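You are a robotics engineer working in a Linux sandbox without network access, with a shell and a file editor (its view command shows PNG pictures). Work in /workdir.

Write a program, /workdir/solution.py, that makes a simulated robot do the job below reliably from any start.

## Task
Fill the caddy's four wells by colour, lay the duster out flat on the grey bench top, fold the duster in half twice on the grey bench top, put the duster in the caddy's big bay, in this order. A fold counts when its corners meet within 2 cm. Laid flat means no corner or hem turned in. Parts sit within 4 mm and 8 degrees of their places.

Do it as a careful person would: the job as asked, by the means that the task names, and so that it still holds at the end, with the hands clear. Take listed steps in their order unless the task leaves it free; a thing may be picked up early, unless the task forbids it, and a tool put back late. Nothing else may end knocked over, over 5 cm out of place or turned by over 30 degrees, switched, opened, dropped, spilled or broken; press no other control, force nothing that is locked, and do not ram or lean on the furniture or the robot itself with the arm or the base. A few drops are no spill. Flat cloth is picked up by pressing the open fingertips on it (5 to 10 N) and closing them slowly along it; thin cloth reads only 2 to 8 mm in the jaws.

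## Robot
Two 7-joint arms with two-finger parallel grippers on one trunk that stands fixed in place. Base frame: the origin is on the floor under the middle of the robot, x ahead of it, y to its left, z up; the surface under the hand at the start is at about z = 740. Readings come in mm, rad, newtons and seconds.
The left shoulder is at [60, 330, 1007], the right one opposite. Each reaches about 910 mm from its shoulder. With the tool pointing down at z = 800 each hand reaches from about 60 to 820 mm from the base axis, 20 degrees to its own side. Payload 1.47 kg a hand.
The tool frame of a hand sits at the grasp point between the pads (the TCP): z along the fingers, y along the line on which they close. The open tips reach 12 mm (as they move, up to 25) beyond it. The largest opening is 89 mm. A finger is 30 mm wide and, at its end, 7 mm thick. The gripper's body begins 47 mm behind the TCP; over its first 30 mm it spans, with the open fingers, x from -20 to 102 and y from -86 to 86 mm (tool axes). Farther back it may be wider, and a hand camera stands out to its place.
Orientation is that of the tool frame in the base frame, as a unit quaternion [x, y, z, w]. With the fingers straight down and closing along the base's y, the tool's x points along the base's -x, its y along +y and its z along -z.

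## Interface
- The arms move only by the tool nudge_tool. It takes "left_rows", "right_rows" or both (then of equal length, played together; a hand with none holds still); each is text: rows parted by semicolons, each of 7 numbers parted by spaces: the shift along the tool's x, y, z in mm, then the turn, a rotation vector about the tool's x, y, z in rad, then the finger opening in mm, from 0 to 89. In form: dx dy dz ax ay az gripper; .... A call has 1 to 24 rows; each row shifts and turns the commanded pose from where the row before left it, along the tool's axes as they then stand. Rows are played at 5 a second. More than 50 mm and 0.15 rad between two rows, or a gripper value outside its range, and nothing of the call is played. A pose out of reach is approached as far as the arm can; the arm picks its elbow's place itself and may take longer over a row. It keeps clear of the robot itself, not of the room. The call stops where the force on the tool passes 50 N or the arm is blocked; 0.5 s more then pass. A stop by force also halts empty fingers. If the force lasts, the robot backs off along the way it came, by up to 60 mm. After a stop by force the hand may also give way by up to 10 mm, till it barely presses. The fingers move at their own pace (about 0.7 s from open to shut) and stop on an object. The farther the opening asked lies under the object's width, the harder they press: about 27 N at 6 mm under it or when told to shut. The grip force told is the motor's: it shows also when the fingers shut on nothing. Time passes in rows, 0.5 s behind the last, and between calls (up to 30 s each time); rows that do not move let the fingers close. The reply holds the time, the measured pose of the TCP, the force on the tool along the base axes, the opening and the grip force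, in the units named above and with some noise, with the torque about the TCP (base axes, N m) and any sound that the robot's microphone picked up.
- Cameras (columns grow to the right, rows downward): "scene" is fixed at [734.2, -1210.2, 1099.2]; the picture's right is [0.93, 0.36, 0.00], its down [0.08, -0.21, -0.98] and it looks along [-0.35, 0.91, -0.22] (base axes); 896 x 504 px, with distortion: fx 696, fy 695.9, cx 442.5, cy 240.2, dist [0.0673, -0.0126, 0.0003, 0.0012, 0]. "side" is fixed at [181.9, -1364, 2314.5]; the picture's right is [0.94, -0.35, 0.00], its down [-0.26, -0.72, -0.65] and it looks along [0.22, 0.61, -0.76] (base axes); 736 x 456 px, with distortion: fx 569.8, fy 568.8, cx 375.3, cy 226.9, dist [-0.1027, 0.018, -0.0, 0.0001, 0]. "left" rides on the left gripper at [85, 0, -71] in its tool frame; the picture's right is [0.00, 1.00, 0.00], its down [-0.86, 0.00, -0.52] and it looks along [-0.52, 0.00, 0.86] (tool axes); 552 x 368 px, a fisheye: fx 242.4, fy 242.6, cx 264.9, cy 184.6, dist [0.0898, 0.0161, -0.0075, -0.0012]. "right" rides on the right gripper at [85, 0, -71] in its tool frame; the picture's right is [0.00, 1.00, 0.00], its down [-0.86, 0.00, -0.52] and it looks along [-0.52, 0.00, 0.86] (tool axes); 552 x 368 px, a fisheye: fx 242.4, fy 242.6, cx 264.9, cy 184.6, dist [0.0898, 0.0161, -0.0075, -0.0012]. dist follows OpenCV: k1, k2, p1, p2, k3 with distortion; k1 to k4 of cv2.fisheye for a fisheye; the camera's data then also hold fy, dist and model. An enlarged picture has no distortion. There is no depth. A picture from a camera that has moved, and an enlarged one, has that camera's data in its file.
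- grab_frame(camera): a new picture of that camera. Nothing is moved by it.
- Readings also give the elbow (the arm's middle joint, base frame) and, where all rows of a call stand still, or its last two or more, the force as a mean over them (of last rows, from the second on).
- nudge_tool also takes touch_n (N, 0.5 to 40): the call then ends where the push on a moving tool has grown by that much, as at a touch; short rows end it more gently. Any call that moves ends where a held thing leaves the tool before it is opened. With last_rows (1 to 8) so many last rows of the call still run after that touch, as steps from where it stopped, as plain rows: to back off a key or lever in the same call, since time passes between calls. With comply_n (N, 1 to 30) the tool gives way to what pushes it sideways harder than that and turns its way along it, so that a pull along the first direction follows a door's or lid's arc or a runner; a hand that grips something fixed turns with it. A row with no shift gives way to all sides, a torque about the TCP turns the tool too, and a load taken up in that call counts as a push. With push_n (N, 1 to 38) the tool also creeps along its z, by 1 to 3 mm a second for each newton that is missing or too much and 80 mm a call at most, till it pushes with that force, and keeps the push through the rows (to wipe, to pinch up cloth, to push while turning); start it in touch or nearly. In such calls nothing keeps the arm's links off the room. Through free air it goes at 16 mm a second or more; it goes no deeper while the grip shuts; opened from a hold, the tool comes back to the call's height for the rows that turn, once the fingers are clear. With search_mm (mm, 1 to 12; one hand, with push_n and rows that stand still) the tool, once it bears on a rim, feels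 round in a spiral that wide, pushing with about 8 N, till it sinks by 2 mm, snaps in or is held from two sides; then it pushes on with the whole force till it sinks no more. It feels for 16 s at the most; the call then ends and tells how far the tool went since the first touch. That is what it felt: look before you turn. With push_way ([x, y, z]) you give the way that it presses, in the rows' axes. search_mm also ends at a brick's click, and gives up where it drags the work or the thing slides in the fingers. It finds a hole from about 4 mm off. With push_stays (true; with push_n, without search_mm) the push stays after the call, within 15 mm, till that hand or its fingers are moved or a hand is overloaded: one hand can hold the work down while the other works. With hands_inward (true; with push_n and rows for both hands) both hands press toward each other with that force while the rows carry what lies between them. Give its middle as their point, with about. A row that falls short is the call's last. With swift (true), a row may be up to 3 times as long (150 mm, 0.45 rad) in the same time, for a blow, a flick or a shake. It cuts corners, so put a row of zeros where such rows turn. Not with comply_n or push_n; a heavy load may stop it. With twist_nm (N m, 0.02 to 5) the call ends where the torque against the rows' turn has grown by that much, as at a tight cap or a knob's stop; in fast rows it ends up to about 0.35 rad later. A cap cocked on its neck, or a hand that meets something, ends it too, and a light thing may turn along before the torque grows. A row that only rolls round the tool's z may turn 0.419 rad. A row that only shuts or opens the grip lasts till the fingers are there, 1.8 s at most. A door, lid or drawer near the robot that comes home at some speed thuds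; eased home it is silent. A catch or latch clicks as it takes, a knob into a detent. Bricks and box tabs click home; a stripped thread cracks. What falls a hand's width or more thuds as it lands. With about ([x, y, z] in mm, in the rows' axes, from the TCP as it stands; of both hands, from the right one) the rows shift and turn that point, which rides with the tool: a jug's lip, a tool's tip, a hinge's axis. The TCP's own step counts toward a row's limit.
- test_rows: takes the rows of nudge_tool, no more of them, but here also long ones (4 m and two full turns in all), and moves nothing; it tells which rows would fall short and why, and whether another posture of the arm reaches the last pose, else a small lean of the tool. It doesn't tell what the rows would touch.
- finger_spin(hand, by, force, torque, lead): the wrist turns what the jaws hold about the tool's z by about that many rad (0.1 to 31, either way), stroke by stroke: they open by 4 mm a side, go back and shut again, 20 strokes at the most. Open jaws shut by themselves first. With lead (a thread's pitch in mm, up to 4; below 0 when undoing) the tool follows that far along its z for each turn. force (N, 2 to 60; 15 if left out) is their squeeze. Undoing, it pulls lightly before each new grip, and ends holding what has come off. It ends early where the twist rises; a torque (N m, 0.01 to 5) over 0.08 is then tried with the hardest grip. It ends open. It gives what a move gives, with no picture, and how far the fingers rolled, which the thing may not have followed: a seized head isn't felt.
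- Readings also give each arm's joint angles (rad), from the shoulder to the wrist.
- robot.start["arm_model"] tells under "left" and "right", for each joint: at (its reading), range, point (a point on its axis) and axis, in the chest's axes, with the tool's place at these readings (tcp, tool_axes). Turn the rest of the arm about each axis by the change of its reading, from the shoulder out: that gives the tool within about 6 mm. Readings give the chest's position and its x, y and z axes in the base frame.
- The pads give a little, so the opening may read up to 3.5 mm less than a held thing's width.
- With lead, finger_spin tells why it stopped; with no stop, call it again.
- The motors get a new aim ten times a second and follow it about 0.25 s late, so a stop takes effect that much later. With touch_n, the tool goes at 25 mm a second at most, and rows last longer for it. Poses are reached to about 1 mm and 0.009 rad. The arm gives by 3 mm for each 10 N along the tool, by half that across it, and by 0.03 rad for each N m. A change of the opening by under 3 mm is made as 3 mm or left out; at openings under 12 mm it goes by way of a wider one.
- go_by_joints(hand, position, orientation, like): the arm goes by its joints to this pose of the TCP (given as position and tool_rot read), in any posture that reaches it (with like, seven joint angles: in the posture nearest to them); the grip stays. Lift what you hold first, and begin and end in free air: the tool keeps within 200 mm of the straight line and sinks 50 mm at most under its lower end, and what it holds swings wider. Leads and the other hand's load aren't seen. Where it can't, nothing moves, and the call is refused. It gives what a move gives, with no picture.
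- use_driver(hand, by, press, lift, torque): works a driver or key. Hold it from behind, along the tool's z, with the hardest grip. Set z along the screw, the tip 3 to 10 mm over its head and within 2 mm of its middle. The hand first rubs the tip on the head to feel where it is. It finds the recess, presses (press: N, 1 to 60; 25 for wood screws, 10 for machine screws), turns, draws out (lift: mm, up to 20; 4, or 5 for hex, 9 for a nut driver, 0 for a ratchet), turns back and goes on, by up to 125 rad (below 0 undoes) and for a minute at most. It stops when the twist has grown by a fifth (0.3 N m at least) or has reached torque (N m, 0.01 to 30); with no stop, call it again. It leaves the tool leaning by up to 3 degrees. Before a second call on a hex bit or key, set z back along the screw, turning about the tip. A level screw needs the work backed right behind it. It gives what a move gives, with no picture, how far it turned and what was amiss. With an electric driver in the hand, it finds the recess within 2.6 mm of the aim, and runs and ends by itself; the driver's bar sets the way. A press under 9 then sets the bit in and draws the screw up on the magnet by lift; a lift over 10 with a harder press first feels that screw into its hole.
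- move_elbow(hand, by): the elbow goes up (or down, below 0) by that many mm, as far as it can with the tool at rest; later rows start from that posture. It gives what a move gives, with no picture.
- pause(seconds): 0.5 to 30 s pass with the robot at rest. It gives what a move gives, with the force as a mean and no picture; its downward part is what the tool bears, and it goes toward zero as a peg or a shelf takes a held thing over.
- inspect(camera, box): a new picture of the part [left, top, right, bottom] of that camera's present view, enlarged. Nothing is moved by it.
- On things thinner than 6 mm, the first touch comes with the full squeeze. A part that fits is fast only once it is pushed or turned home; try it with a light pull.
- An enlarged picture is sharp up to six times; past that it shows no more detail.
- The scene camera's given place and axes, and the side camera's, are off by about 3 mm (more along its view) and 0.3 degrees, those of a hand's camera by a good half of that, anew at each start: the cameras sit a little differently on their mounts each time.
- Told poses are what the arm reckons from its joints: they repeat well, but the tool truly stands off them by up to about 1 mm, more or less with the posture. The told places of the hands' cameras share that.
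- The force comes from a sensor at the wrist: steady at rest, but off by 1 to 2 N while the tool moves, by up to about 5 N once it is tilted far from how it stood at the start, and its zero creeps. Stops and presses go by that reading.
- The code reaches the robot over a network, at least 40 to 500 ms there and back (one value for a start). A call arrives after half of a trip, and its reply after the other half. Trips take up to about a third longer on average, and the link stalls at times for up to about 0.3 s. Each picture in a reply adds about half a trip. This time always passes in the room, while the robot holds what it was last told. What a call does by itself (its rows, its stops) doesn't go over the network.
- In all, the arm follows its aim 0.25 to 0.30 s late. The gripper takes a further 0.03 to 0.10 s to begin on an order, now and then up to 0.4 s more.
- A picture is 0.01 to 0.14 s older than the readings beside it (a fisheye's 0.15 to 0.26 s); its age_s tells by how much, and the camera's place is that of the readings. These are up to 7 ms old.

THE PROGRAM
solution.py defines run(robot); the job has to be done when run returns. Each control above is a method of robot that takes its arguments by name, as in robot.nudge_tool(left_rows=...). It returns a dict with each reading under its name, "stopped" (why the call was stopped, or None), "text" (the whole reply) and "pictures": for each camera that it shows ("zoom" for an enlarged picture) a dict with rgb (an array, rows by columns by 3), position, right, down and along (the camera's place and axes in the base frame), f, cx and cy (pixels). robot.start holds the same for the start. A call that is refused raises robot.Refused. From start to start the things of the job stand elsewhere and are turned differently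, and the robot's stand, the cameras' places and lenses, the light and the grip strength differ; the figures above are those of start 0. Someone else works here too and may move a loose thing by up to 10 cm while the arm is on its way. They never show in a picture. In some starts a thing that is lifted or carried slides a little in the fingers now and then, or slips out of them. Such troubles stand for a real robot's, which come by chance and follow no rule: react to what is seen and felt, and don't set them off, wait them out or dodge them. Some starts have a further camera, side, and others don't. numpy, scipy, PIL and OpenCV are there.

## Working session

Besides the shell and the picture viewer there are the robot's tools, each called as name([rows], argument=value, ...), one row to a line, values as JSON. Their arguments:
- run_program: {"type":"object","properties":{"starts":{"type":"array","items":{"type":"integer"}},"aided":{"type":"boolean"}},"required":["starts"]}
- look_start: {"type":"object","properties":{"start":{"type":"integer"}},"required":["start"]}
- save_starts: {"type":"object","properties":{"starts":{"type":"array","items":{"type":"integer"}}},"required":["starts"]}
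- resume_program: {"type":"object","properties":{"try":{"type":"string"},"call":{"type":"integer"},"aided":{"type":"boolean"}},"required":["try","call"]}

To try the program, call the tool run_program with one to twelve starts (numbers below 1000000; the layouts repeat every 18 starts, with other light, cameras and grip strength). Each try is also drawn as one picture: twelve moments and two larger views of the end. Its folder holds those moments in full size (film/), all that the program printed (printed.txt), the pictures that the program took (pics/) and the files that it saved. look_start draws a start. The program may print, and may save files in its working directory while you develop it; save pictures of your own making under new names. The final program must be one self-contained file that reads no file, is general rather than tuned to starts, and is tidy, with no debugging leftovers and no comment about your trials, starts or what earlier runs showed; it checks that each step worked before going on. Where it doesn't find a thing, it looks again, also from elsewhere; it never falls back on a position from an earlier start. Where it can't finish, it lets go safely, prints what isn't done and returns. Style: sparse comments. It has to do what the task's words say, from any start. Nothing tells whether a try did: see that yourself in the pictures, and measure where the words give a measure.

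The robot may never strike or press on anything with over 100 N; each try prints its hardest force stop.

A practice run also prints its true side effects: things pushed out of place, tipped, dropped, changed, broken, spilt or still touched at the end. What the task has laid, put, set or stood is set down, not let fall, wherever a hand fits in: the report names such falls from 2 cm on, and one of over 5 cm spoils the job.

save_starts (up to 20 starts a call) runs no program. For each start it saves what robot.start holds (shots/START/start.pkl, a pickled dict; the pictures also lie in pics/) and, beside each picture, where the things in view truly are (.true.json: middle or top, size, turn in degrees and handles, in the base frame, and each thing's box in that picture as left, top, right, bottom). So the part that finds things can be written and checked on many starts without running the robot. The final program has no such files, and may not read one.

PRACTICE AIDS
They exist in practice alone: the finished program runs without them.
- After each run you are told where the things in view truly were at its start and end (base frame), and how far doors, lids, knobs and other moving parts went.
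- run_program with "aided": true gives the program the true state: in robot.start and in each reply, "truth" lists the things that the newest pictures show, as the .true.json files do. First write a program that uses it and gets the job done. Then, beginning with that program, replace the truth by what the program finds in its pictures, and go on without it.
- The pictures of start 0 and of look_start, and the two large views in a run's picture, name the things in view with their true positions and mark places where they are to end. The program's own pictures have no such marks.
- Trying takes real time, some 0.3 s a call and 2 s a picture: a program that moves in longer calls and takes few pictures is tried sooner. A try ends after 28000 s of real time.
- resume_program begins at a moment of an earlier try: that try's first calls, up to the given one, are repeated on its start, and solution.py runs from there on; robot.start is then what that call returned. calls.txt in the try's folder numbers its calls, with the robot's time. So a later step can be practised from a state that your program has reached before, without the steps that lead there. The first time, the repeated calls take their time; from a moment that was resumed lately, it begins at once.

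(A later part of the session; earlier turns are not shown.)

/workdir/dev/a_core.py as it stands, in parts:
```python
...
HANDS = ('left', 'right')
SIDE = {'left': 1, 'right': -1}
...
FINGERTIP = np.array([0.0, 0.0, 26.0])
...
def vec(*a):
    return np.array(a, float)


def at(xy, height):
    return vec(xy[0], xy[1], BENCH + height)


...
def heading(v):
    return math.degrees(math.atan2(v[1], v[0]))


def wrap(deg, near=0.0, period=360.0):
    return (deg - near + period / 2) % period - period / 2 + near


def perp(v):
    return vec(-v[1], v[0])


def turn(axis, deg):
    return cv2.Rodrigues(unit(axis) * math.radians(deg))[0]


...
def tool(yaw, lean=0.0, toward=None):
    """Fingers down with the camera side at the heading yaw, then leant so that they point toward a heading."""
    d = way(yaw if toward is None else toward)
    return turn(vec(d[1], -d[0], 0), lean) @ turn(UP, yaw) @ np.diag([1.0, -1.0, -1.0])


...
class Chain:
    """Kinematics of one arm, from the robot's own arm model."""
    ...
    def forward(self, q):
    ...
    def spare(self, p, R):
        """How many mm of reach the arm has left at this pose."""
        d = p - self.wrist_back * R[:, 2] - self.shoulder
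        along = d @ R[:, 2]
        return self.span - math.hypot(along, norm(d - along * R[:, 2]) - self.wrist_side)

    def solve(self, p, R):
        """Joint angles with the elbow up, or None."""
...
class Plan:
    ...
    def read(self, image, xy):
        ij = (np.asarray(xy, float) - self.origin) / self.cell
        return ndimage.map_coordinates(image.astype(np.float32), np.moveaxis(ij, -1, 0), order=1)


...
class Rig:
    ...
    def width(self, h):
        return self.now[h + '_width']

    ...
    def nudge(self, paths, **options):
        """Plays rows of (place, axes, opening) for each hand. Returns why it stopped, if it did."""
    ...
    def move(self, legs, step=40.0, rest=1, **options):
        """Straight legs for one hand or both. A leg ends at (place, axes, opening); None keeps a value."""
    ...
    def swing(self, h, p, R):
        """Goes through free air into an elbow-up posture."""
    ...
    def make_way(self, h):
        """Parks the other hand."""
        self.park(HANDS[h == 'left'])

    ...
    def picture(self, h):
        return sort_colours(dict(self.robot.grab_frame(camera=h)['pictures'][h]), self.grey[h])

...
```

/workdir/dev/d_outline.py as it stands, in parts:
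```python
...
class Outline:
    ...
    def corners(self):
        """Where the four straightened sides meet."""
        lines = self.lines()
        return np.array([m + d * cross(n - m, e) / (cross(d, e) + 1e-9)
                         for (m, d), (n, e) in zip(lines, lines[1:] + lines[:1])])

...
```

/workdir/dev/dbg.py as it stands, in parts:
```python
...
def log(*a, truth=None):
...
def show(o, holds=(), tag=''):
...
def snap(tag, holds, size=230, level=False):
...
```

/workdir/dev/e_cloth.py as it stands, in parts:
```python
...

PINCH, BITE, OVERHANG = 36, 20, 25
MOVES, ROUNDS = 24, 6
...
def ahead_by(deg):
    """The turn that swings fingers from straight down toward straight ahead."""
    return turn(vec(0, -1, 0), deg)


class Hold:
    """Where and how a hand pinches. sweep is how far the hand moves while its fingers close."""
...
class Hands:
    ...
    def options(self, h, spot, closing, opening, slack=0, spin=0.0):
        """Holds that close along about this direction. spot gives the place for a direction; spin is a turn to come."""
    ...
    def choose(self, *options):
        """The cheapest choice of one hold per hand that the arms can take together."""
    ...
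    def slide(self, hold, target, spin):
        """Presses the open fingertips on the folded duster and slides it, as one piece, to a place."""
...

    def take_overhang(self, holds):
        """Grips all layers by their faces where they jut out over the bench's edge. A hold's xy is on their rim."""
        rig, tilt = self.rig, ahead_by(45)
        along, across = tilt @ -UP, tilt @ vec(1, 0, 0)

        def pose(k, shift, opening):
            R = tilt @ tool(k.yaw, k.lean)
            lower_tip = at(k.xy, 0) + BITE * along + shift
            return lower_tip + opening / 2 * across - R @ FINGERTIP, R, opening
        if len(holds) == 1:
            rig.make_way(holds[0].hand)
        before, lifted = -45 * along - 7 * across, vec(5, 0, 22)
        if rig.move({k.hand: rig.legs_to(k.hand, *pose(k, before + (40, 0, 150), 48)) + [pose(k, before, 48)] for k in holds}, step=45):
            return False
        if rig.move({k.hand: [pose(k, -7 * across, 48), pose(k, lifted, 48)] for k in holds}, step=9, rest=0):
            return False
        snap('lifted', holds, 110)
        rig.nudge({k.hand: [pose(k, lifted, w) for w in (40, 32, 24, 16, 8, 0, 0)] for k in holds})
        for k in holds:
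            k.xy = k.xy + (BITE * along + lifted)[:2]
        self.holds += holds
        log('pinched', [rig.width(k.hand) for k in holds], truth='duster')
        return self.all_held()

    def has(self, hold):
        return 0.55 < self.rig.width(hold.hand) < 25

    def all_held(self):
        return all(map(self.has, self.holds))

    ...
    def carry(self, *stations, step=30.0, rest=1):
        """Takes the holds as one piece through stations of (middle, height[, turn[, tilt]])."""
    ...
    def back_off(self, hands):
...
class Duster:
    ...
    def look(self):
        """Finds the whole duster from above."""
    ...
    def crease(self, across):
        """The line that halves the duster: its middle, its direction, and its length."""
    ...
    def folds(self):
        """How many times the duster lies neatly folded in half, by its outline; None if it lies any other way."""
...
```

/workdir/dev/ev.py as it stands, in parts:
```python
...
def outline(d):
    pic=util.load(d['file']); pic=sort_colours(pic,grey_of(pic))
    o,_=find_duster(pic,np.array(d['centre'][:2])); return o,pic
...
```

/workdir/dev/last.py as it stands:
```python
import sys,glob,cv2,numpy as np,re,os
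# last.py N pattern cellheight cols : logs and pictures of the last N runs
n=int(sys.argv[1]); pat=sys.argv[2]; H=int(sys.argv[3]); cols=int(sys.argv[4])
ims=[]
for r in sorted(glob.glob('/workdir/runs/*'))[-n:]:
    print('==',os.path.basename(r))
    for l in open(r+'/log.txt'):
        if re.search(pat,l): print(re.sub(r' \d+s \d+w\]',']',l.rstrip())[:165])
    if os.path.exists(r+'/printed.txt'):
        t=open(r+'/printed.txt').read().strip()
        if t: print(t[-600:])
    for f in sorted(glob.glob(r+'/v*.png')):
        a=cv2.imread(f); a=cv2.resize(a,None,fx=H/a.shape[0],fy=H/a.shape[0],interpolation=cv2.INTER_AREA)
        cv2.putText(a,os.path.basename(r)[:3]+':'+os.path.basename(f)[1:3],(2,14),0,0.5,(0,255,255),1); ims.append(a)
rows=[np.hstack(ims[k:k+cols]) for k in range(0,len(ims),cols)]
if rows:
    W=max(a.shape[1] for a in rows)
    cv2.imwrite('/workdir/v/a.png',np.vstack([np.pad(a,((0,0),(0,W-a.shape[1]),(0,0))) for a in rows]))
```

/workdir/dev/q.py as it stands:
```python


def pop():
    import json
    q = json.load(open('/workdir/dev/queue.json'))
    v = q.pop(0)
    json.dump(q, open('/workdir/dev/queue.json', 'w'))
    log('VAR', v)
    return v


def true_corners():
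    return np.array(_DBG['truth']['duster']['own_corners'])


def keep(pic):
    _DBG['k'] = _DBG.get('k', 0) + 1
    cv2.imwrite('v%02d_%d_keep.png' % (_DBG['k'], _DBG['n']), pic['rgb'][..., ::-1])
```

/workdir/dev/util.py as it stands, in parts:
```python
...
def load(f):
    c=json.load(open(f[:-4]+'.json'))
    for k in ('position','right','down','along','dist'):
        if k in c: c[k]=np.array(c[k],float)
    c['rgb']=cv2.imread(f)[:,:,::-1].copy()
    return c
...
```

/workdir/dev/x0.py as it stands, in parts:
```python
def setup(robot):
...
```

View /workdir/runs/048_start18/film.png

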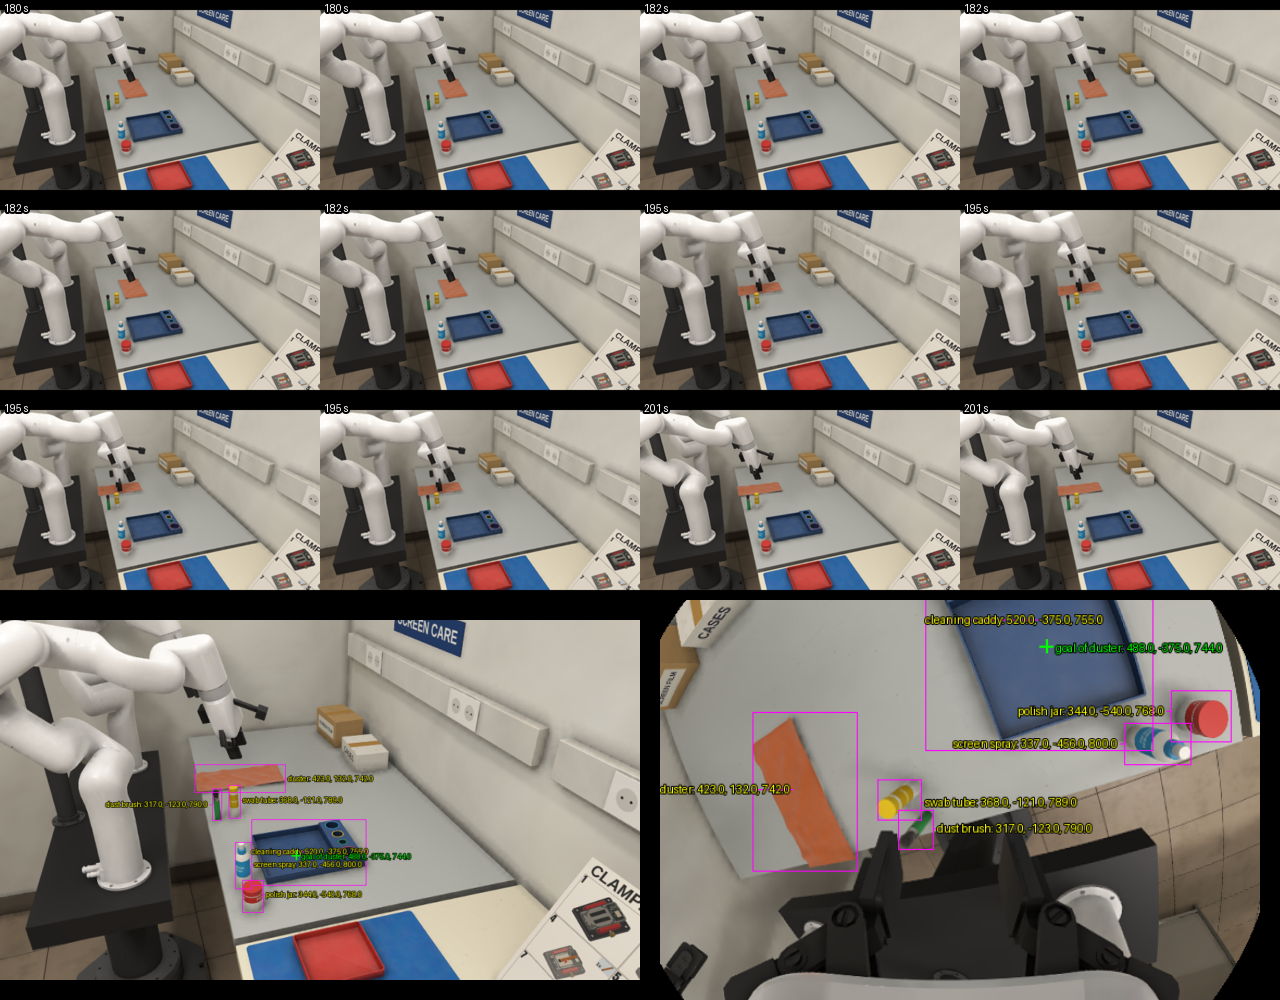

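```bash
cd /workdir; python3 - <<'E'
import cv2,numpy as np
a=cv2.imread('start0/pics/000_side.png'); b=cv2.imread('start0/pics/000_scene.png')
a=cv2.resize(a[60:400,60:460],None,fx=1.6,fy=1.6); b=cv2.resize(b[0:504,0:420],None,fx=544/504,fy=544/504)
cv2.imwrite('v/a.png',np.hstack([a,b[:544]]))
E
```

```text
(no output)
```

View /workdir/v/a.png

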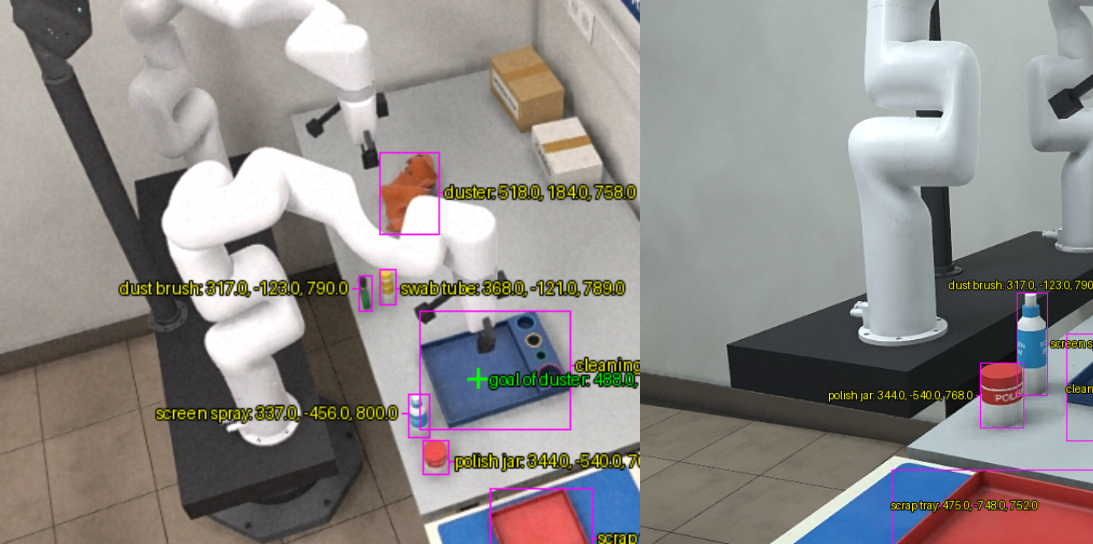

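```bash
cd /workdir/dev; cat base.py | head -30; cat > t17.py <<'E'
import pickle,sys
exec(open('a_core.py').read()); exec(open('b_see.py').read())
np.set_printoptions(precision=2,suppress=True,linewidth=200)
s=pickle.load(open('/workdir/shots/0/start.pkl','rb'))
ch={h:Chain(s['arm_model'][h],np.array(s['chest position']),s['chest axes']) for h in HANDS}
print(ch['left'].wrist_back,ch['left'].span,ch['left'].lo,ch['left'].hi)
for F,ys in ((295,(0,40)),(345,(30,)),(395,(30,100)),(495,(-30,0,100,200))):
  for y in ys:
    for h in HANDS:
      for th in (40,):
        for yaw in (90,-90):
            R=turn(vec(0,-1,0),th)@tool(yaw); p=at((F-10,y),0)-R@FINGERTIP
            q=ch[h].solve(p,R)
            if q is None: print(F,y,h,th,yaw,None); continue
            P=ch[h].forward(q)[2]
            R2=tool(yaw); sp=ch[h].spare(at((F+255,y),30),R2)
            print(F,y,h,th,yaw,q,'elbow',P[3].round(),'wrist',P[5].round(),'end spare',round(sp))
E
python3 t17.py
```

```text
import math
import time
import numpy as np
import cv2
from scipy.spatial.transform import Rotation as Rot

HANDS = ('left', 'right')
SIZE = dict(left=(552, 368), right=(552, 368), scene=(896, 504), side=(736, 456))


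def vec(*a):
    return np.array(a, float)


def unit(v):
    v = np.asarray(v, float)
    return v / (np.linalg.norm(v) + 1e-12)


def tool(yaw=0.0, tilt=0.0, roll=0.0):
    """Fingers down, leaning by tilt toward the heading yaw, rolled about their own axis (degrees)."""
    return Rot.from_euler('ZYXZ'[:3], [yaw, -tilt, 180], degrees=True).as_matrix() @ Rot.from_euler('z', roll, degrees=True).as_matrix()


class Bot:
    def __init__(self, robot):
        self.r = robot
        self.last = robot.start
        self.truth = {}
        self.grip = {}
246.757718714558 648.8264219143311 [-3.05 -2.02 -3.05 -0.05 -3.05 -1.66 -3.05] [3.05 2.06 3.05 3.16 3.05 3.11 3.05]
295 0 left 40 90 None
295 0 left 40 -90 [ 1.31  0.21 -0.07  2.58 -1.44  0.65  0.99] elbow [  92.  223. 1283.] wrist [158.  42. 990.] end spare 134
295 0 right 40 90 [ 1.32  0.21 -0.07  2.57 -1.44  0.65  0.99] elbow [  92. -223. 1283.] wrist [158. -42. 990.] end spare 134
295 0 right 40 -90 None
295 40 left 40 90 None
295 40 left 40 -90 [ 1.25  0.12 -0.06  2.69 -1.53  0.63  1.05] elbow [  91.  247. 1291.] wrist [160.  78. 991.] end spare 156
295 40 right 40 90 [ 1.36  0.29 -0.08  2.45 -1.35  0.66  0.93] elbow [  92. -201. 1273.] wrist [156.  -6. 988.] end spare 111
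295 40 right 40 -90 None
345 30 left 40 90 None
345 30 left 40 -90 [ 1.13  0.19 -0.08  2.6  -1.63  0.58  1.  ] elbow [ 110.  235. 1285.] wrist [209.  71. 990.] end spare 107
345 30 right 40 90 [ 1.23  0.31 -0.09  2.43 -1.46  0.6   0.9 ] elbow [ 111. -202. 1271.] wrist [205. -17. 987.] end spare 76
345 30 right 40 -90 None
395 30 left 40 90 None
395 30 left 40 -90 [ 1.01  0.25 -0.1   2.51 -1.72  0.52  0.96] elbow [ 130.  228. 1278.] wrist [258.  74. 989.] end spare 63
395 30 right 40 90 [ 1.12  0.36 -0.11  2.35 -1.52  0.54  0.85] elbow [ 131. -197. 1263.] wrist [253. -20. 986.] end spare 33
395 30 right 40 -90 None
395 100 left 40 90 [ 1.68  0.51 -0.48  2.76  1.01 -0.53  1.86] elbow [  64.  146. 1241.] wrist [154. 122. 902.] end spare 92
395 100 left 40 -90 [ 0.85  0.14 -0.08  2.66 -1.96  0.49  1.08] elbow [ 125.  263. 1290.] wrist [261. 136. 992.] end spare 92
395 100 right 40 90 [ 1.21  0.49 -0.12  2.15 -1.32  0.58  0.72] elbow [ 130. -161. 1242.] wrist [248.  43. 981.] end spare -5
395 100 right 40 -90 None
495 -30 left 40 90 [ 1.79  0.82 -0.94  2.31 -0.07 -0.07  2.8 ] elbow [  49.   90. 1183.] wrist [290.  42. 933.] end spare -53
495 -30 left 40 -90 [ 0.94  0.49 -0.14  2.15 -1.56  0.43  0.71] elbow [ 174.  186. 1242.] wrist [348.  28. 981.] end spare -53
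495 -30 right 40 90 [ 0.84  0.4  -0.14  2.28 -1.79  0.39  0.85] elbow [ 174. -214. 1256.] wrist [353. -80. 986.] end spare -28
495 -30 right 40 -90 [ 1.71  0.75 -0.76  2.42  0.74 -0.23  2.  ] elbow [  65. -101. 1196.] wrist [257. -62. 905.] end spare -28
495 0 left 40 90 [ 1.79  0.81 -0.87  2.38  0.39 -0.14  2.37] elbow [  48.   92. 1185.] wrist [269.  55. 915.] end spare -40
495 0 left 40 -90 [ 0.89  0.44 -0.14  2.22 -1.67  0.41  0.78] elbow [ 174.  200. 1249.] wrist [351.  54. 983.] end spare -40
495 0 right 40 90 [ 0.89  0.44 -0.14  2.22 -1.67  0.41  0.78] elbow [ 174. -200. 1249.] wrist [350. -54. 983.] end spare -40
495 0 right 40 -90 [ 1.79  0.81 -0.88  2.38  0.38 -0.14  2.38] elbow [  48.  -92. 1185.] wrist [269. -55. 915.] end spare -40
495 100 left 40 90 [ 1.25  0.55 -0.38  2.56  0.82 -0.51  1.7 ] elbow [ 140.  151. 1231.] wrist [252. 110. 900.] end spare -2
495 100 left 40 -90 [ 0.69  0.32 -0.13  2.4  -2.07  0.36  1.  ] elbow [ 173.  246. 1269.] wrist [359. 141. 990.] end spare -2
495 100 right 40 90 [ 1.04  0.6  -0.14  1.96 -1.32  0.48  0.55] elbow [ 173. -154. 1218.] wrist [340.  35. 975.] end spare -88
495 100 right 40 -90 [ 1.74  0.86 -0.87  2.09 -0.2   0.11  2.95] elbow [  58.  -82. 1171.] wrist [299.  25. 940.] end spare -88
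495 200 left 40 90 [ 0.53  0.46  0.05  2.75  0.56 -0.77  1.6 ] elbow [ 210.  238. 1247.] wrist [251. 202. 900.] end spare 23
495 200 left 40 -90 [ 0.43  0.23 -0.1   2.51 -2.51  0.33  1.23] elbow [ 169.  286. 1280.] wrist [365. 225. 995.] end spare 23
495 200 right 40 90 [ 1.13  0.81 -0.12  1.62 -1.03  0.61  0.34] elbow [ 172. -109. 1171.] wrist [329. 128. 965.] end spare -145
495 200 right 40 -90 None
```

```bash
cd /workdir/dev; python3 - <<'E'
s=open('e_cloth.py').read()
i=s.index('    def take_overhang'); j=s.index('    def has(self')
s=s[:i]+'''    def take_overhang(self, h, rim):
        """Grips all layers by their faces where their rim juts out over the bench's edge."""
        rig, R = self.rig, ahead_by(SCOOP) @ tool(-90 * SIDE[h])
        along, across = R[:, 2], ahead_by(SCOOP) @ vec(1, 0, 0)
        tip = at((min(rim[0] + BITE - 1, self.bench.front - 4), rim[1]), 6)

        def pose(shift, opening=48):
            """The pose with the lower fingertip so far from its last place."""
            return tip + shift + opening / 2 * across - R @ FINGERTIP, R, opening
        rig.make_way(h)
        under, behind = vec(-6, 0, -27), vec(-36, 0, 5)
        if not rig.swing(h, *pose(behind + (50, 0, 120))[:2]) or rig.move({h: pose(behind)}):
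            return False
        if rig.move({h: [pose(under), pose(0)]}, step=9, rest=0):
            return False
        self.holds = [Hold(h, tip[:2], -90 * SIDE[h], 0, 48, 0)]
        snap('lifted', self.holds, 110)
        rig.nudge({h: [pose(0, w) for w in (40, 32, 24, 16, 8, 0, 0)]})
        log('pinched', rig.width(h), rig.pose(h)[0] + rig.pose(h)[1] @ FINGERTIP, truth='duster')
        return self.all_held()

'''+s[j:]
s=s.replace("PINCH, BITE, OVERHANG = 36, 20, 25","PINCH, BITE, OVERHANG, SCOOP = 36, 20, 28, 40")
open('e_cloth.py','w').write(s)
E
cat > x7.py <<'E'


def run(robot):
    rig, d = setup(robot)
    V = dict(dict(b=100, short=20, y=30), **pop())
    hands, F = d.hands, d.bench.front
    d.look()
    middle, along, _ = d.crease(vec(1, 0))
    spin = -wrap(heading(along), 0, 180)
    middle, along, length = d.crease(perp(along))
    target = vec(F - OVERHANG + length / 2, V['y'])
    holds = hands.choose(hands.options('left', lambda _: middle, perp(along), 60, 0, spin))
    hands.slide(holds[0], target, spin)
    d.near = target
    show(d.look(), [], 'slid')
    d.folds()
    c = d.outline.corners()
    c = c[np.argsort(c[:, 0])]
    near, far = c[:2].mean(0), c[2:].mean(0)
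    log('ends', near, far, c.tolist())
    if not hands.take_overhang('left', near):
        return
    holds = hands.holds
    snap('held', holds, 110)
    a, b = hands.middle(), far - (V['short'], 0)
    stations = [(a + (b - a) * (1 - math.cos(t)) / 2, 6 + V['b'] * math.sin(t), 0, ahead_by(SCOOP * (1 - t / math.pi)))
                for t in np.linspace(0, math.pi, 9)[1:]]
    hands.carry(*stations[:4], step=20, rest=0)
    snap('hang', holds, 200)
    hands.carry(*stations[4:], step=15)
    snap('down', holds, 200)
    keep(rig.picture('left'))
    paths = {}
    for k in holds:
        p, R = rig.pose(k.hand)
        paths[k.hand] = [(p + (w / 2 + 12 * w / 60, 0, 0), R, w) for w in (12, 24, 36, 48, 60, 60)]
    rig.nudge(paths)
    hands.back_off([k.hand for k in holds])
    hands.holds = []
    d.near = far - (75, 0)
    show(d.look(), [], 'folded')
    d.folds()
E
./mk.sh a_core.py dbg.py b_see.py c_wells.py d_outline.py e_cloth.py x0.py q.py x7.py; python3 lint.py; echo '[{}]' > queue.json
```

```text
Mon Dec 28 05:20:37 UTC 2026
never used Wells
never used true_corners
never used locate_front
never used fill
never used put_away
```

resume_program(try="033_start18", call=73, aided=true)

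```text
start 18: the program ran to its end; ended at 222 s after 28 calls; force stops 0; side effects: none; picture: runs/049_start18/film.png
truly, at the start (base frame, mm): screen spray middle [337.0, -456.0, 800.0], turned 122.0 degrees; swab tube middle [368.0, -121.0, 789.0], turned -180.0 degrees; dust brush middle [317.0, -123.0, 790.0], turned -99.0 degrees; polish jar middle [344.0, -540.0, 768.0], turned 64.0 degrees; duster middle [518.0, 184.0, 758.0], its own corners [[518.0, 269.0, 756.0], [561.0, 202.0, 741.0], [414.0, 86.0, 741.0], [501.0, 249.0, 751.0]], 25% lying open; grey bench top top [635.0, -30.0, 740.0], turned -90.0 degrees; caddy's big bay top [488.0, -375.0, 744.0], turned -90.0 degrees; cleaning caddy middle [520.0, -375.0, 755.0], turned -90.0 degrees
truly, at the end (base frame, mm): screen spray middle [337.0, -456.0, 800.0], turned 122.0 degrees; swab tube middle [368.0, -121.0, 789.0], turned -180.0 degrees; dust brush middle [317.0, -123.0, 790.0], turned -99.0 degrees; polish jar middle [344.0, -540.0, 768.0], turned 64.0 degrees; duster middle [505.0, 33.0, 745.0], its own corners [[575.0, 100.0, 741.0], [572.0, 93.0, 747.0], [588.0, 99.0, 741.0], [569.0, 101.0, 744.0]], 26% lying open; grey bench top top [635.0, -30.0, 740.0], turned -90.0 degrees; caddy's big bay top [488.0, -375.0, 744.0], turned -90.0 degrees; cleaning caddy middle [520.0, -375.0, 755.0], turned -90.0 degrees
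```

```bash
cd /workdir; python3 dev/last.py 1 '.' 380 4
```

```text
== 049_start18
[1] VAR {}
[5] touch left [509.7 130. ] -89.8 0 -2.40
[9] >> slid
[9] size 150.9 300.7 0.98 (6 8 286 291 293 298) | TRUE 570,99,741 277,104,741 272,108,742 563,101,745 0.52
[9] ends [267.8  36.7] [565.8  29.3] ((265.2 -37.1) (270.4 110.4) (563.2 -43.8) (568.4 102.5))
[14] lifted | TRUE 570,99,741 276,103,744 271,106,747 563,101,745 0.52
[15] pinched 2.90 [287.   35.8 746.5] | TRUE 569,99,741 275,102,745 271,106,749 563,101,745 0.51
[16] held | TRUE 569,99,741 275,102,745 271,106,749 563,101,745 0.51
[18] hang | TRUE 567,99,741 411,100,854 410,104,861 560,101,745 0.31
[20] down | TRUE 575,98,741 515,58,771 542,95,773 568,99,748 0.24
[25] >> folded
[25] size 151.0 155.8 0.97 (7 9 10 13 18 19) | TRUE 575,100,741 572,93,747 588,99,741 569,101,744 0.26
```

View /workdir/v/a.png

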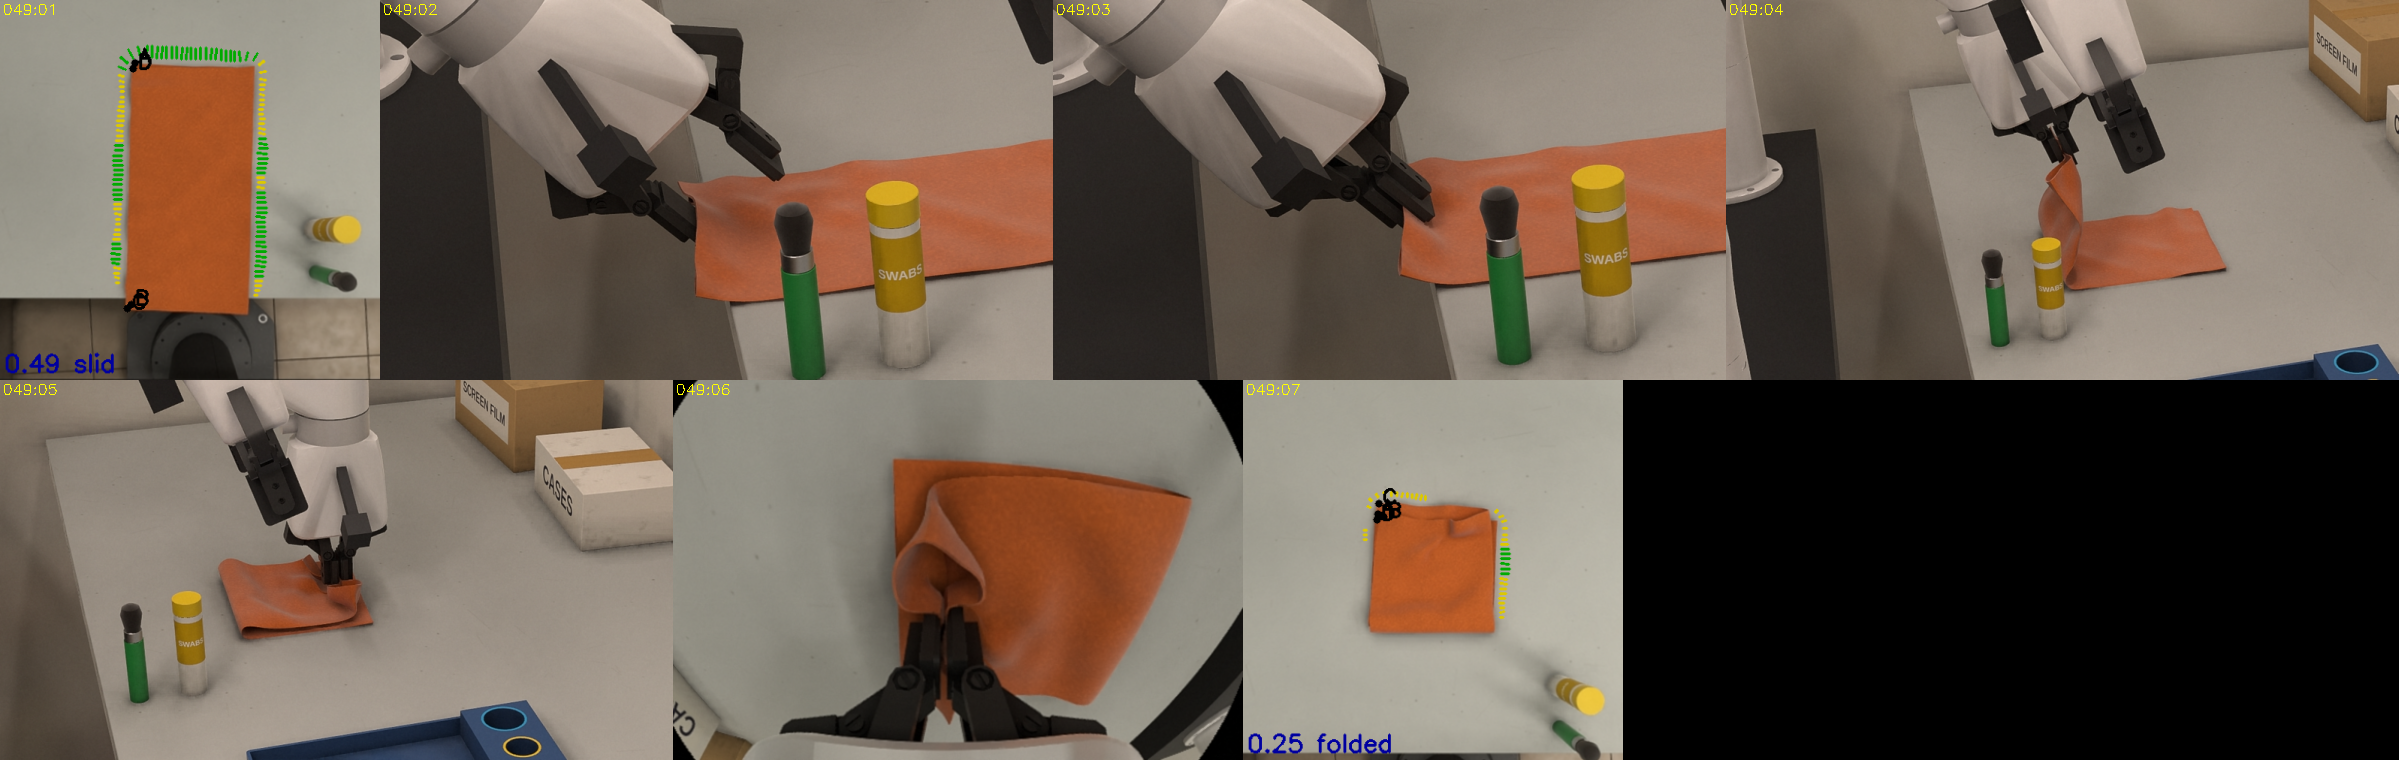

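```bash
cd /workdir/dev; cat > t17.py <<'E'
import pickle,sys
exec(open('a_core.py').read()); exec(open('b_see.py').read())
np.set_printoptions(precision=2,suppress=True,linewidth=200)
s=pickle.load(open('/workdir/shots/0/start.pkl','rb'))
ch={h:Chain(s['arm_model'][h],np.array(s['chest position']),s['chest axes']) for h in HANDS}
for F in (295,395):
  for th in (25,32,40):
    for yaw,lean in ((90,-8),(90,-15),(-90,20),(-90,30)):
            h='left'
            R=turn(vec(0,-1,0),th)@tool(yaw,lean); p=at((F-10,57),0)-R@FINGERTIP
            q=ch[h].solve(p,R)
            if q is None: print(F,th,yaw,lean,None); continue
            P=ch[h].forward(q)[2]
            print(F,th,yaw,lean,q,'elbow',P[3].round(),'wrist',P[5].round(),'flange',(p-246*R[:,2]).round(),'cam',(p+R@(102,0,-71)).round())
E
python3 t17.py
python3 - <<'E'
s=open('/workdir/dev/x7.py').read()
s=s.replace("dict(b=100, short=20, y=30)","dict(b=100, short=20, y=30, off=0, end=0, z=6, early=1)")
s=s.replace("hands.take_overhang('left', near)","hands.take_overhang('left', near + (0, V['off']))")
s=s.replace("far - (V['short'], 0)","far - (V['short'], -V['off'])")
s=s.replace("6 + V['b'] * math.sin(t), 0, ahead_by(SCOOP * (1 - t / math.pi)))","V['z'] + V['b'] * math.sin(t), 0, ahead_by(SCOOP + (V['end'] - SCOOP) * min(1, V['early'] * t / math.pi)))")
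s=s.replace("    snap('held', holds, 110)\n","").replace("    show(d.look(), [], 'slid')\n","    d.look()\n")
open('/workdir/dev/x7.py','w').write(s)
s=open('/workdir/dev/e_cloth.py').read()
s=s.replace("        snap('lifted', self.holds, 110)\n","")
open('/workdir/dev/e_cloth.py','w').write(s)
E
./mk.sh a_core.py dbg.py b_see.py c_wells.py d_outline.py e_cloth.py x0.py q.py x7.py;  echo '[{"b":45,"early":2,"short":24},{"b":55,"end":-35,"early":1.5,"short":24},{"b":40,"z":22,"early":2,"short":20}]' > queue.json
```

```text
295 25 90 -8 None
295 25 90 -15 [ 1.29  0.18 -0.06  2.98  0.63 -0.51  2.12] elbow [  92.  231. 1286.] wrist [119. 166. 942.] flange [174. 127. 978.] cam [257. 181. 801.]
295 25 -90 20 [ 0.88  0.05 -0.03  2.7  -2.71  0.17  1.9 ] elbow [ 104.  279. 1297.] wrist [ 239.  127. 1010.] flange [177. 150. 972.] cam [232.  -6. 854.]
295 25 -90 30 None
295 32 90 -8 None
295 32 90 -15 [ 1.39  0.31 -0.03  2.98  0.74 -0.7   2.14] elbow [  87.  194. 1271.] wrist [ 97. 167. 921.] flange [146. 127. 963.] cam [249. 181. 797.]
295 32 -90 20 [ 0.97  0.02 -0.05  2.78 -2.56  0.34  1.77] elbow [  95.  284. 1299.] wrist [ 210.  136. 1001.] flange [150. 150. 957.] cam [218.  -6. 847.]
295 32 -90 30 None
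295 40 90 -8 [ 1.98  0.47 -0.37  2.85  1.17 -0.59  2.05] elbow [   7.  159. 1245.] wrist [ 63. 130. 900.] flange [112.  95. 946.] cam [232. 172. 803.]
295 40 90 -15 [ 1.46  0.47  0.02  2.95  0.87 -0.9   2.18] elbow [  80.  150. 1244.] wrist [ 75. 170. 893.] flange [116. 127. 941.] cam [242. 181. 792.]
295 40 -90 20 [ 1.09  0.02 -0.06  2.86 -2.44  0.55  1.72] elbow [  90.  279. 1299.] wrist [175. 140. 988.] flange [121. 150. 936.] cam [204.  -6. 837.]
295 40 -90 30 [ 1.03  0.02 -0.06  2.92 -2.85  0.66  2.04] elbow [  93.  281. 1299.] wrist [174. 164. 978.] flange [134. 193. 920.] cam [198.  17. 843.]
395 25 90 -8 None
395 25 90 -15 [ 0.7   0.26  0.16  2.8   0.42 -0.44  1.93] elbow [ 151.  243. 1277.] wrist [212. 153. 942.] flange [274. 127. 978.] cam [357. 181. 801.]
395 25 -90 20 [ 0.79  0.29 -0.13  2.84 -0.1  -0.53 -0.87] elbow [ 158.  240. 1273.] wrist [231. 197. 933.] flange [277. 150. 972.] cam [332.  -6. 854.]
395 25 -90 30 [ 0.32  0.41  0.15  2.84 -0.37 -0.74 -0.9 ] elbow [ 213.  271. 1256.] wrist [241. 234. 908.] flange [285. 193. 953.] cam [328.  17. 862.]
395 32 90 -8 [ 1.44  0.37 -0.38  2.75  0.72 -0.44  1.91] elbow [  99.  183. 1263.] wrist [183. 120. 928.] flange [242.  95. 968.] cam [342. 172. 809.]
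395 32 90 -15 [ 0.77  0.36  0.17  2.81  0.52 -0.66  1.89] elbow [ 162.  219. 1264.] wrist [187. 151. 920.] flange [246. 127. 963.] cam [349. 181. 797.]
395 32 -90 20 [ 0.75  0.2  -0.05  2.53 -2.92  0.23  1.94] elbow [ 141.  258. 1284.] wrist [ 304.  124. 1003.] flange [250. 150. 957.] cam [318.  -6. 847.]
395 32 -90 30 [ 0.64  0.5  -0.08  2.86 -0.25 -0.97 -0.92] elbow [ 212.  222. 1240.] wrist [221. 233. 889.] flange [260. 193. 940.] cam [313.  17. 854.]
395 40 90 -8 [ 1.29  0.47 -0.14  2.74  0.84 -0.7   1.88] elbow [ 117.  159. 1244.] wrist [158. 118. 898.] flange [212.  95. 946.] cam [332. 172. 803.]
395 40 90 -15 [ 0.8   0.5   0.22  2.81  0.6  -0.93  1.87] elbow [ 182.  189. 1239.] wrist [163. 150. 890.] flange [216. 127. 941.] cam [342. 181. 792.]
395 40 -90 20 [ 0.83  0.18 -0.09  2.63 -2.79  0.44  1.81] elbow [ 133.  256. 1286.] wrist [273. 133. 989.] flange [221. 150. 936.] cam [304.  -6. 837.]
395 40 -90 30 [ 1.14  0.71 -0.48  2.85 -0.18 -1.23 -0.72] elbow [ 176.  134. 1199.] wrist [213. 243. 867.] flange [234. 193. 920.] cam [298.  17. 843.]
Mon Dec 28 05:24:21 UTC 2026
```

resume_program(try="033_start18", call=73, aided=true)

```text
start 18: the program ran to its end; ended at 221 s after 26 calls; force stops 0; side effects: none; picture: runs/050_start18/film.png
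truly, at the start (base frame, mm): screen spray middle [337.0, -456.0, 800.0], turned 122.0 degrees; swab tube middle [368.0, -121.0, 789.0], turned -180.0 degrees; dust brush middle [317.0, -123.0, 790.0], turned -99.0 degrees; polish jar middle [344.0, -540.0, 768.0], turned 64.0 degrees; duster middle [518.0, 184.0, 758.0], its own corners [[518.0, 269.0, 756.0], [561.0, 202.0, 741.0], [414.0, 86.0, 741.0], [501.0, 249.0, 751.0]], 25% lying open; grey bench top top [635.0, -30.0, 740.0], turned -90.0 degrees; caddy's big bay top [488.0, -375.0, 744.0], turned -90.0 degrees; cleaning caddy middle [520.0, -375.0, 755.0], turned -90.0 degrees
truly, at the end (base frame, mm): screen spray middle [337.0, -456.0, 800.0], turned 122.0 degrees; swab tube middle [368.0, -121.0, 789.0], turned -180.0 degrees; dust brush middle [317.0, -123.0, 790.0], turned -99.0 degrees; polish jar middle [344.0, -540.0, 768.0], turned 64.0 degrees; duster middle [501.0, 33.0, 744.0], its own corners [[570.0, 109.0, 741.0], [556.0, 99.0, 750.0], [569.0, 105.0, 745.0], [565.0, 109.0, 745.0]], 26% lying open; grey bench top top [635.0, -30.0, 740.0], turned -90.0 degrees; caddy's big bay top [488.0, -375.0, 744.0], turned -90.0 degrees; cleaning caddy middle [520.0, -375.0, 755.0], turned -90.0 degrees
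```

resume_program(try="033_start18", call=73, aided=true)

```text
start 18: the program ran to its end; ended at 221 s after 26 calls; force stops 0; side effects: none; picture: runs/051_start18/film.png
truly, at the start (base frame, mm): screen spray middle [337.0, -456.0, 800.0], turned 122.0 degrees; swab tube middle [368.0, -121.0, 789.0], turned -180.0 degrees; dust brush middle [317.0, -123.0, 790.0], turned -99.0 degrees; polish jar middle [344.0, -540.0, 768.0], turned 64.0 degrees; duster middle [518.0, 184.0, 758.0], its own corners [[518.0, 269.0, 756.0], [561.0, 202.0, 741.0], [414.0, 86.0, 741.0], [501.0, 249.0, 751.0]], 25% lying open; grey bench top top [635.0, -30.0, 740.0], turned -90.0 degrees; caddy's big bay top [488.0, -375.0, 744.0], turned -90.0 degrees; cleaning caddy middle [520.0, -375.0, 755.0], turned -90.0 degrees
truly, at the end (base frame, mm): screen spray middle [337.0, -456.0, 800.0], turned 122.0 degrees; swab tube middle [368.0, -121.0, 789.0], turned -180.0 degrees; dust brush middle [317.0, -123.0, 790.0], turned -99.0 degrees; polish jar middle [344.0, -540.0, 768.0], turned 64.0 degrees; duster middle [548.0, 32.0, 744.0], its own corners [[625.0, 100.0, 741.0], [607.0, 102.0, 750.0], [619.0, 102.0, 745.0], [619.0, 101.0, 743.0]], 27% lying open; grey bench top top [635.0, -30.0, 740.0], turned -90.0 degrees; caddy's big bay top [488.0, -375.0, 744.0], turned -90.0 degrees; cleaning caddy middle [520.0, -375.0, 755.0], turned -90.0 degrees
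```

resume_program(try="033_start18", call=73, aided=true)

```text
start 18: the program ran to its end; ended at 221 s after 26 calls; force stops 0; side effects: none; picture: runs/052_start18/film.png
truly, at the start (base frame, mm): screen spray middle [337.0, -456.0, 800.0], turned 122.0 degrees; swab tube middle [368.0, -121.0, 789.0], turned -180.0 degrees; dust brush middle [317.0, -123.0, 790.0], turned -99.0 degrees; polish jar middle [344.0, -540.0, 768.0], turned 64.0 degrees; duster middle [518.0, 184.0, 758.0], its own corners [[518.0, 269.0, 756.0], [561.0, 202.0, 741.0], [414.0, 86.0, 741.0], [501.0, 249.0, 751.0]], 25% lying open; grey bench top top [635.0, -30.0, 740.0], turned -90.0 degrees; caddy's big bay top [488.0, -375.0, 744.0], turned -90.0 degrees; cleaning caddy middle [520.0, -375.0, 755.0], turned -90.0 degrees
truly, at the end (base frame, mm): screen spray middle [337.0, -456.0, 800.0], turned 122.0 degrees; swab tube middle [368.0, -121.0, 789.0], turned -180.0 degrees; dust brush middle [317.0, -123.0, 790.0], turned -99.0 degrees; polish jar middle [344.0, -540.0, 768.0], turned 64.0 degrees; duster middle [503.0, 31.0, 745.0], its own corners [[572.0, 99.0, 741.0], [570.0, 99.0, 747.0], [582.0, 100.0, 741.0], [567.0, 100.0, 744.0]], 26% lying open; grey bench top top [635.0, -30.0, 740.0], turned -90.0 degrees; caddy's big bay top [488.0, -375.0, 744.0], turned -90.0 degrees; cleaning caddy middle [520.0, -375.0, 755.0], turned -90.0 degrees
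```

```bash
cd /workdir; python3 dev/last.py 3 'VAR|size|down|pinched|!' 330 4
```

```text
== 050_start18
[1] VAR {'b': 45, 'early': 2, 'short': 24}
[9] size 150.9 300.6 0.98 (6 8 286 291 293 298) | TRUE 570,99,741 277,104,741 272,108,742 563,101,745 0.52
[13] pinched 2.90 [287.   35.5 746.4] | TRUE 569,99,741 273,101,746 269,105,750 562,101,745 0.52
[18] down | TRUE 570,108,741 548,85,768 557,88,776 564,109,746 0.26
[23] size 148.3 149.0 0.99 (6 6 6 14 15 19) | TRUE 570,109,741 556,99,750 569,105,745 565,109,745 0.26
== 051_start18
[1] VAR {'b': 55, 'end': -35, 'early': 1.5, 'short': 24}
[9] size 151.9 301.4 0.97 (7 8 286 291 293 298) | TRUE 572,99,741 279,104,741 274,108,743 565,100,745 0.52
[13] pinched 2.90 [289.5  35.4 746.5] | TRUE 572,99,741 278,102,745 274,106,748 565,100,745 0.51
[18] down | TRUE 573,99,741 556,96,752 567,100,753 567,100,747 0.26
[20]    ! nudge_tool left hand out of reach, approached as far as the arm can: row 4 (row 4: the arm is stretched; short by 5.0 mm and 0.0 rad)
[21]    ! nudge_tool left hand out of reach, approached as far as the arm can: row 1 (row 1: the arm is stretched; short by 28.0 mm and 0.0 rad)
[23] size 148.5 148.8 1.00 (2 6 7 13 14 20) | TRUE 625,100,741 607,102,750 619,102,745 619,101,743 0.27
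== 052_start18
[1] VAR {'b': 40, 'z': 22, 'early': 2, 'short': 20}
[9] size 150.7 301.8 0.98 (6 8 286 291 293 298) | TRUE 572,99,741 279,104,741 274,107,743 565,101,745 0.52
[13] pinched 2.90 [288.6  36.3 746.1] | TRUE 572,99,741 277,102,745 273,106,749 565,101,745 0.51
[18] down | TRUE 572,99,741 549,91,775 558,99,777 567,100,747 0.24
[23] size 151.3 151.9 0.97 (4 6 6 10 13 15) | TRUE 572,99,741 570,99,747 582,100,741 567,100,744 0.26
```

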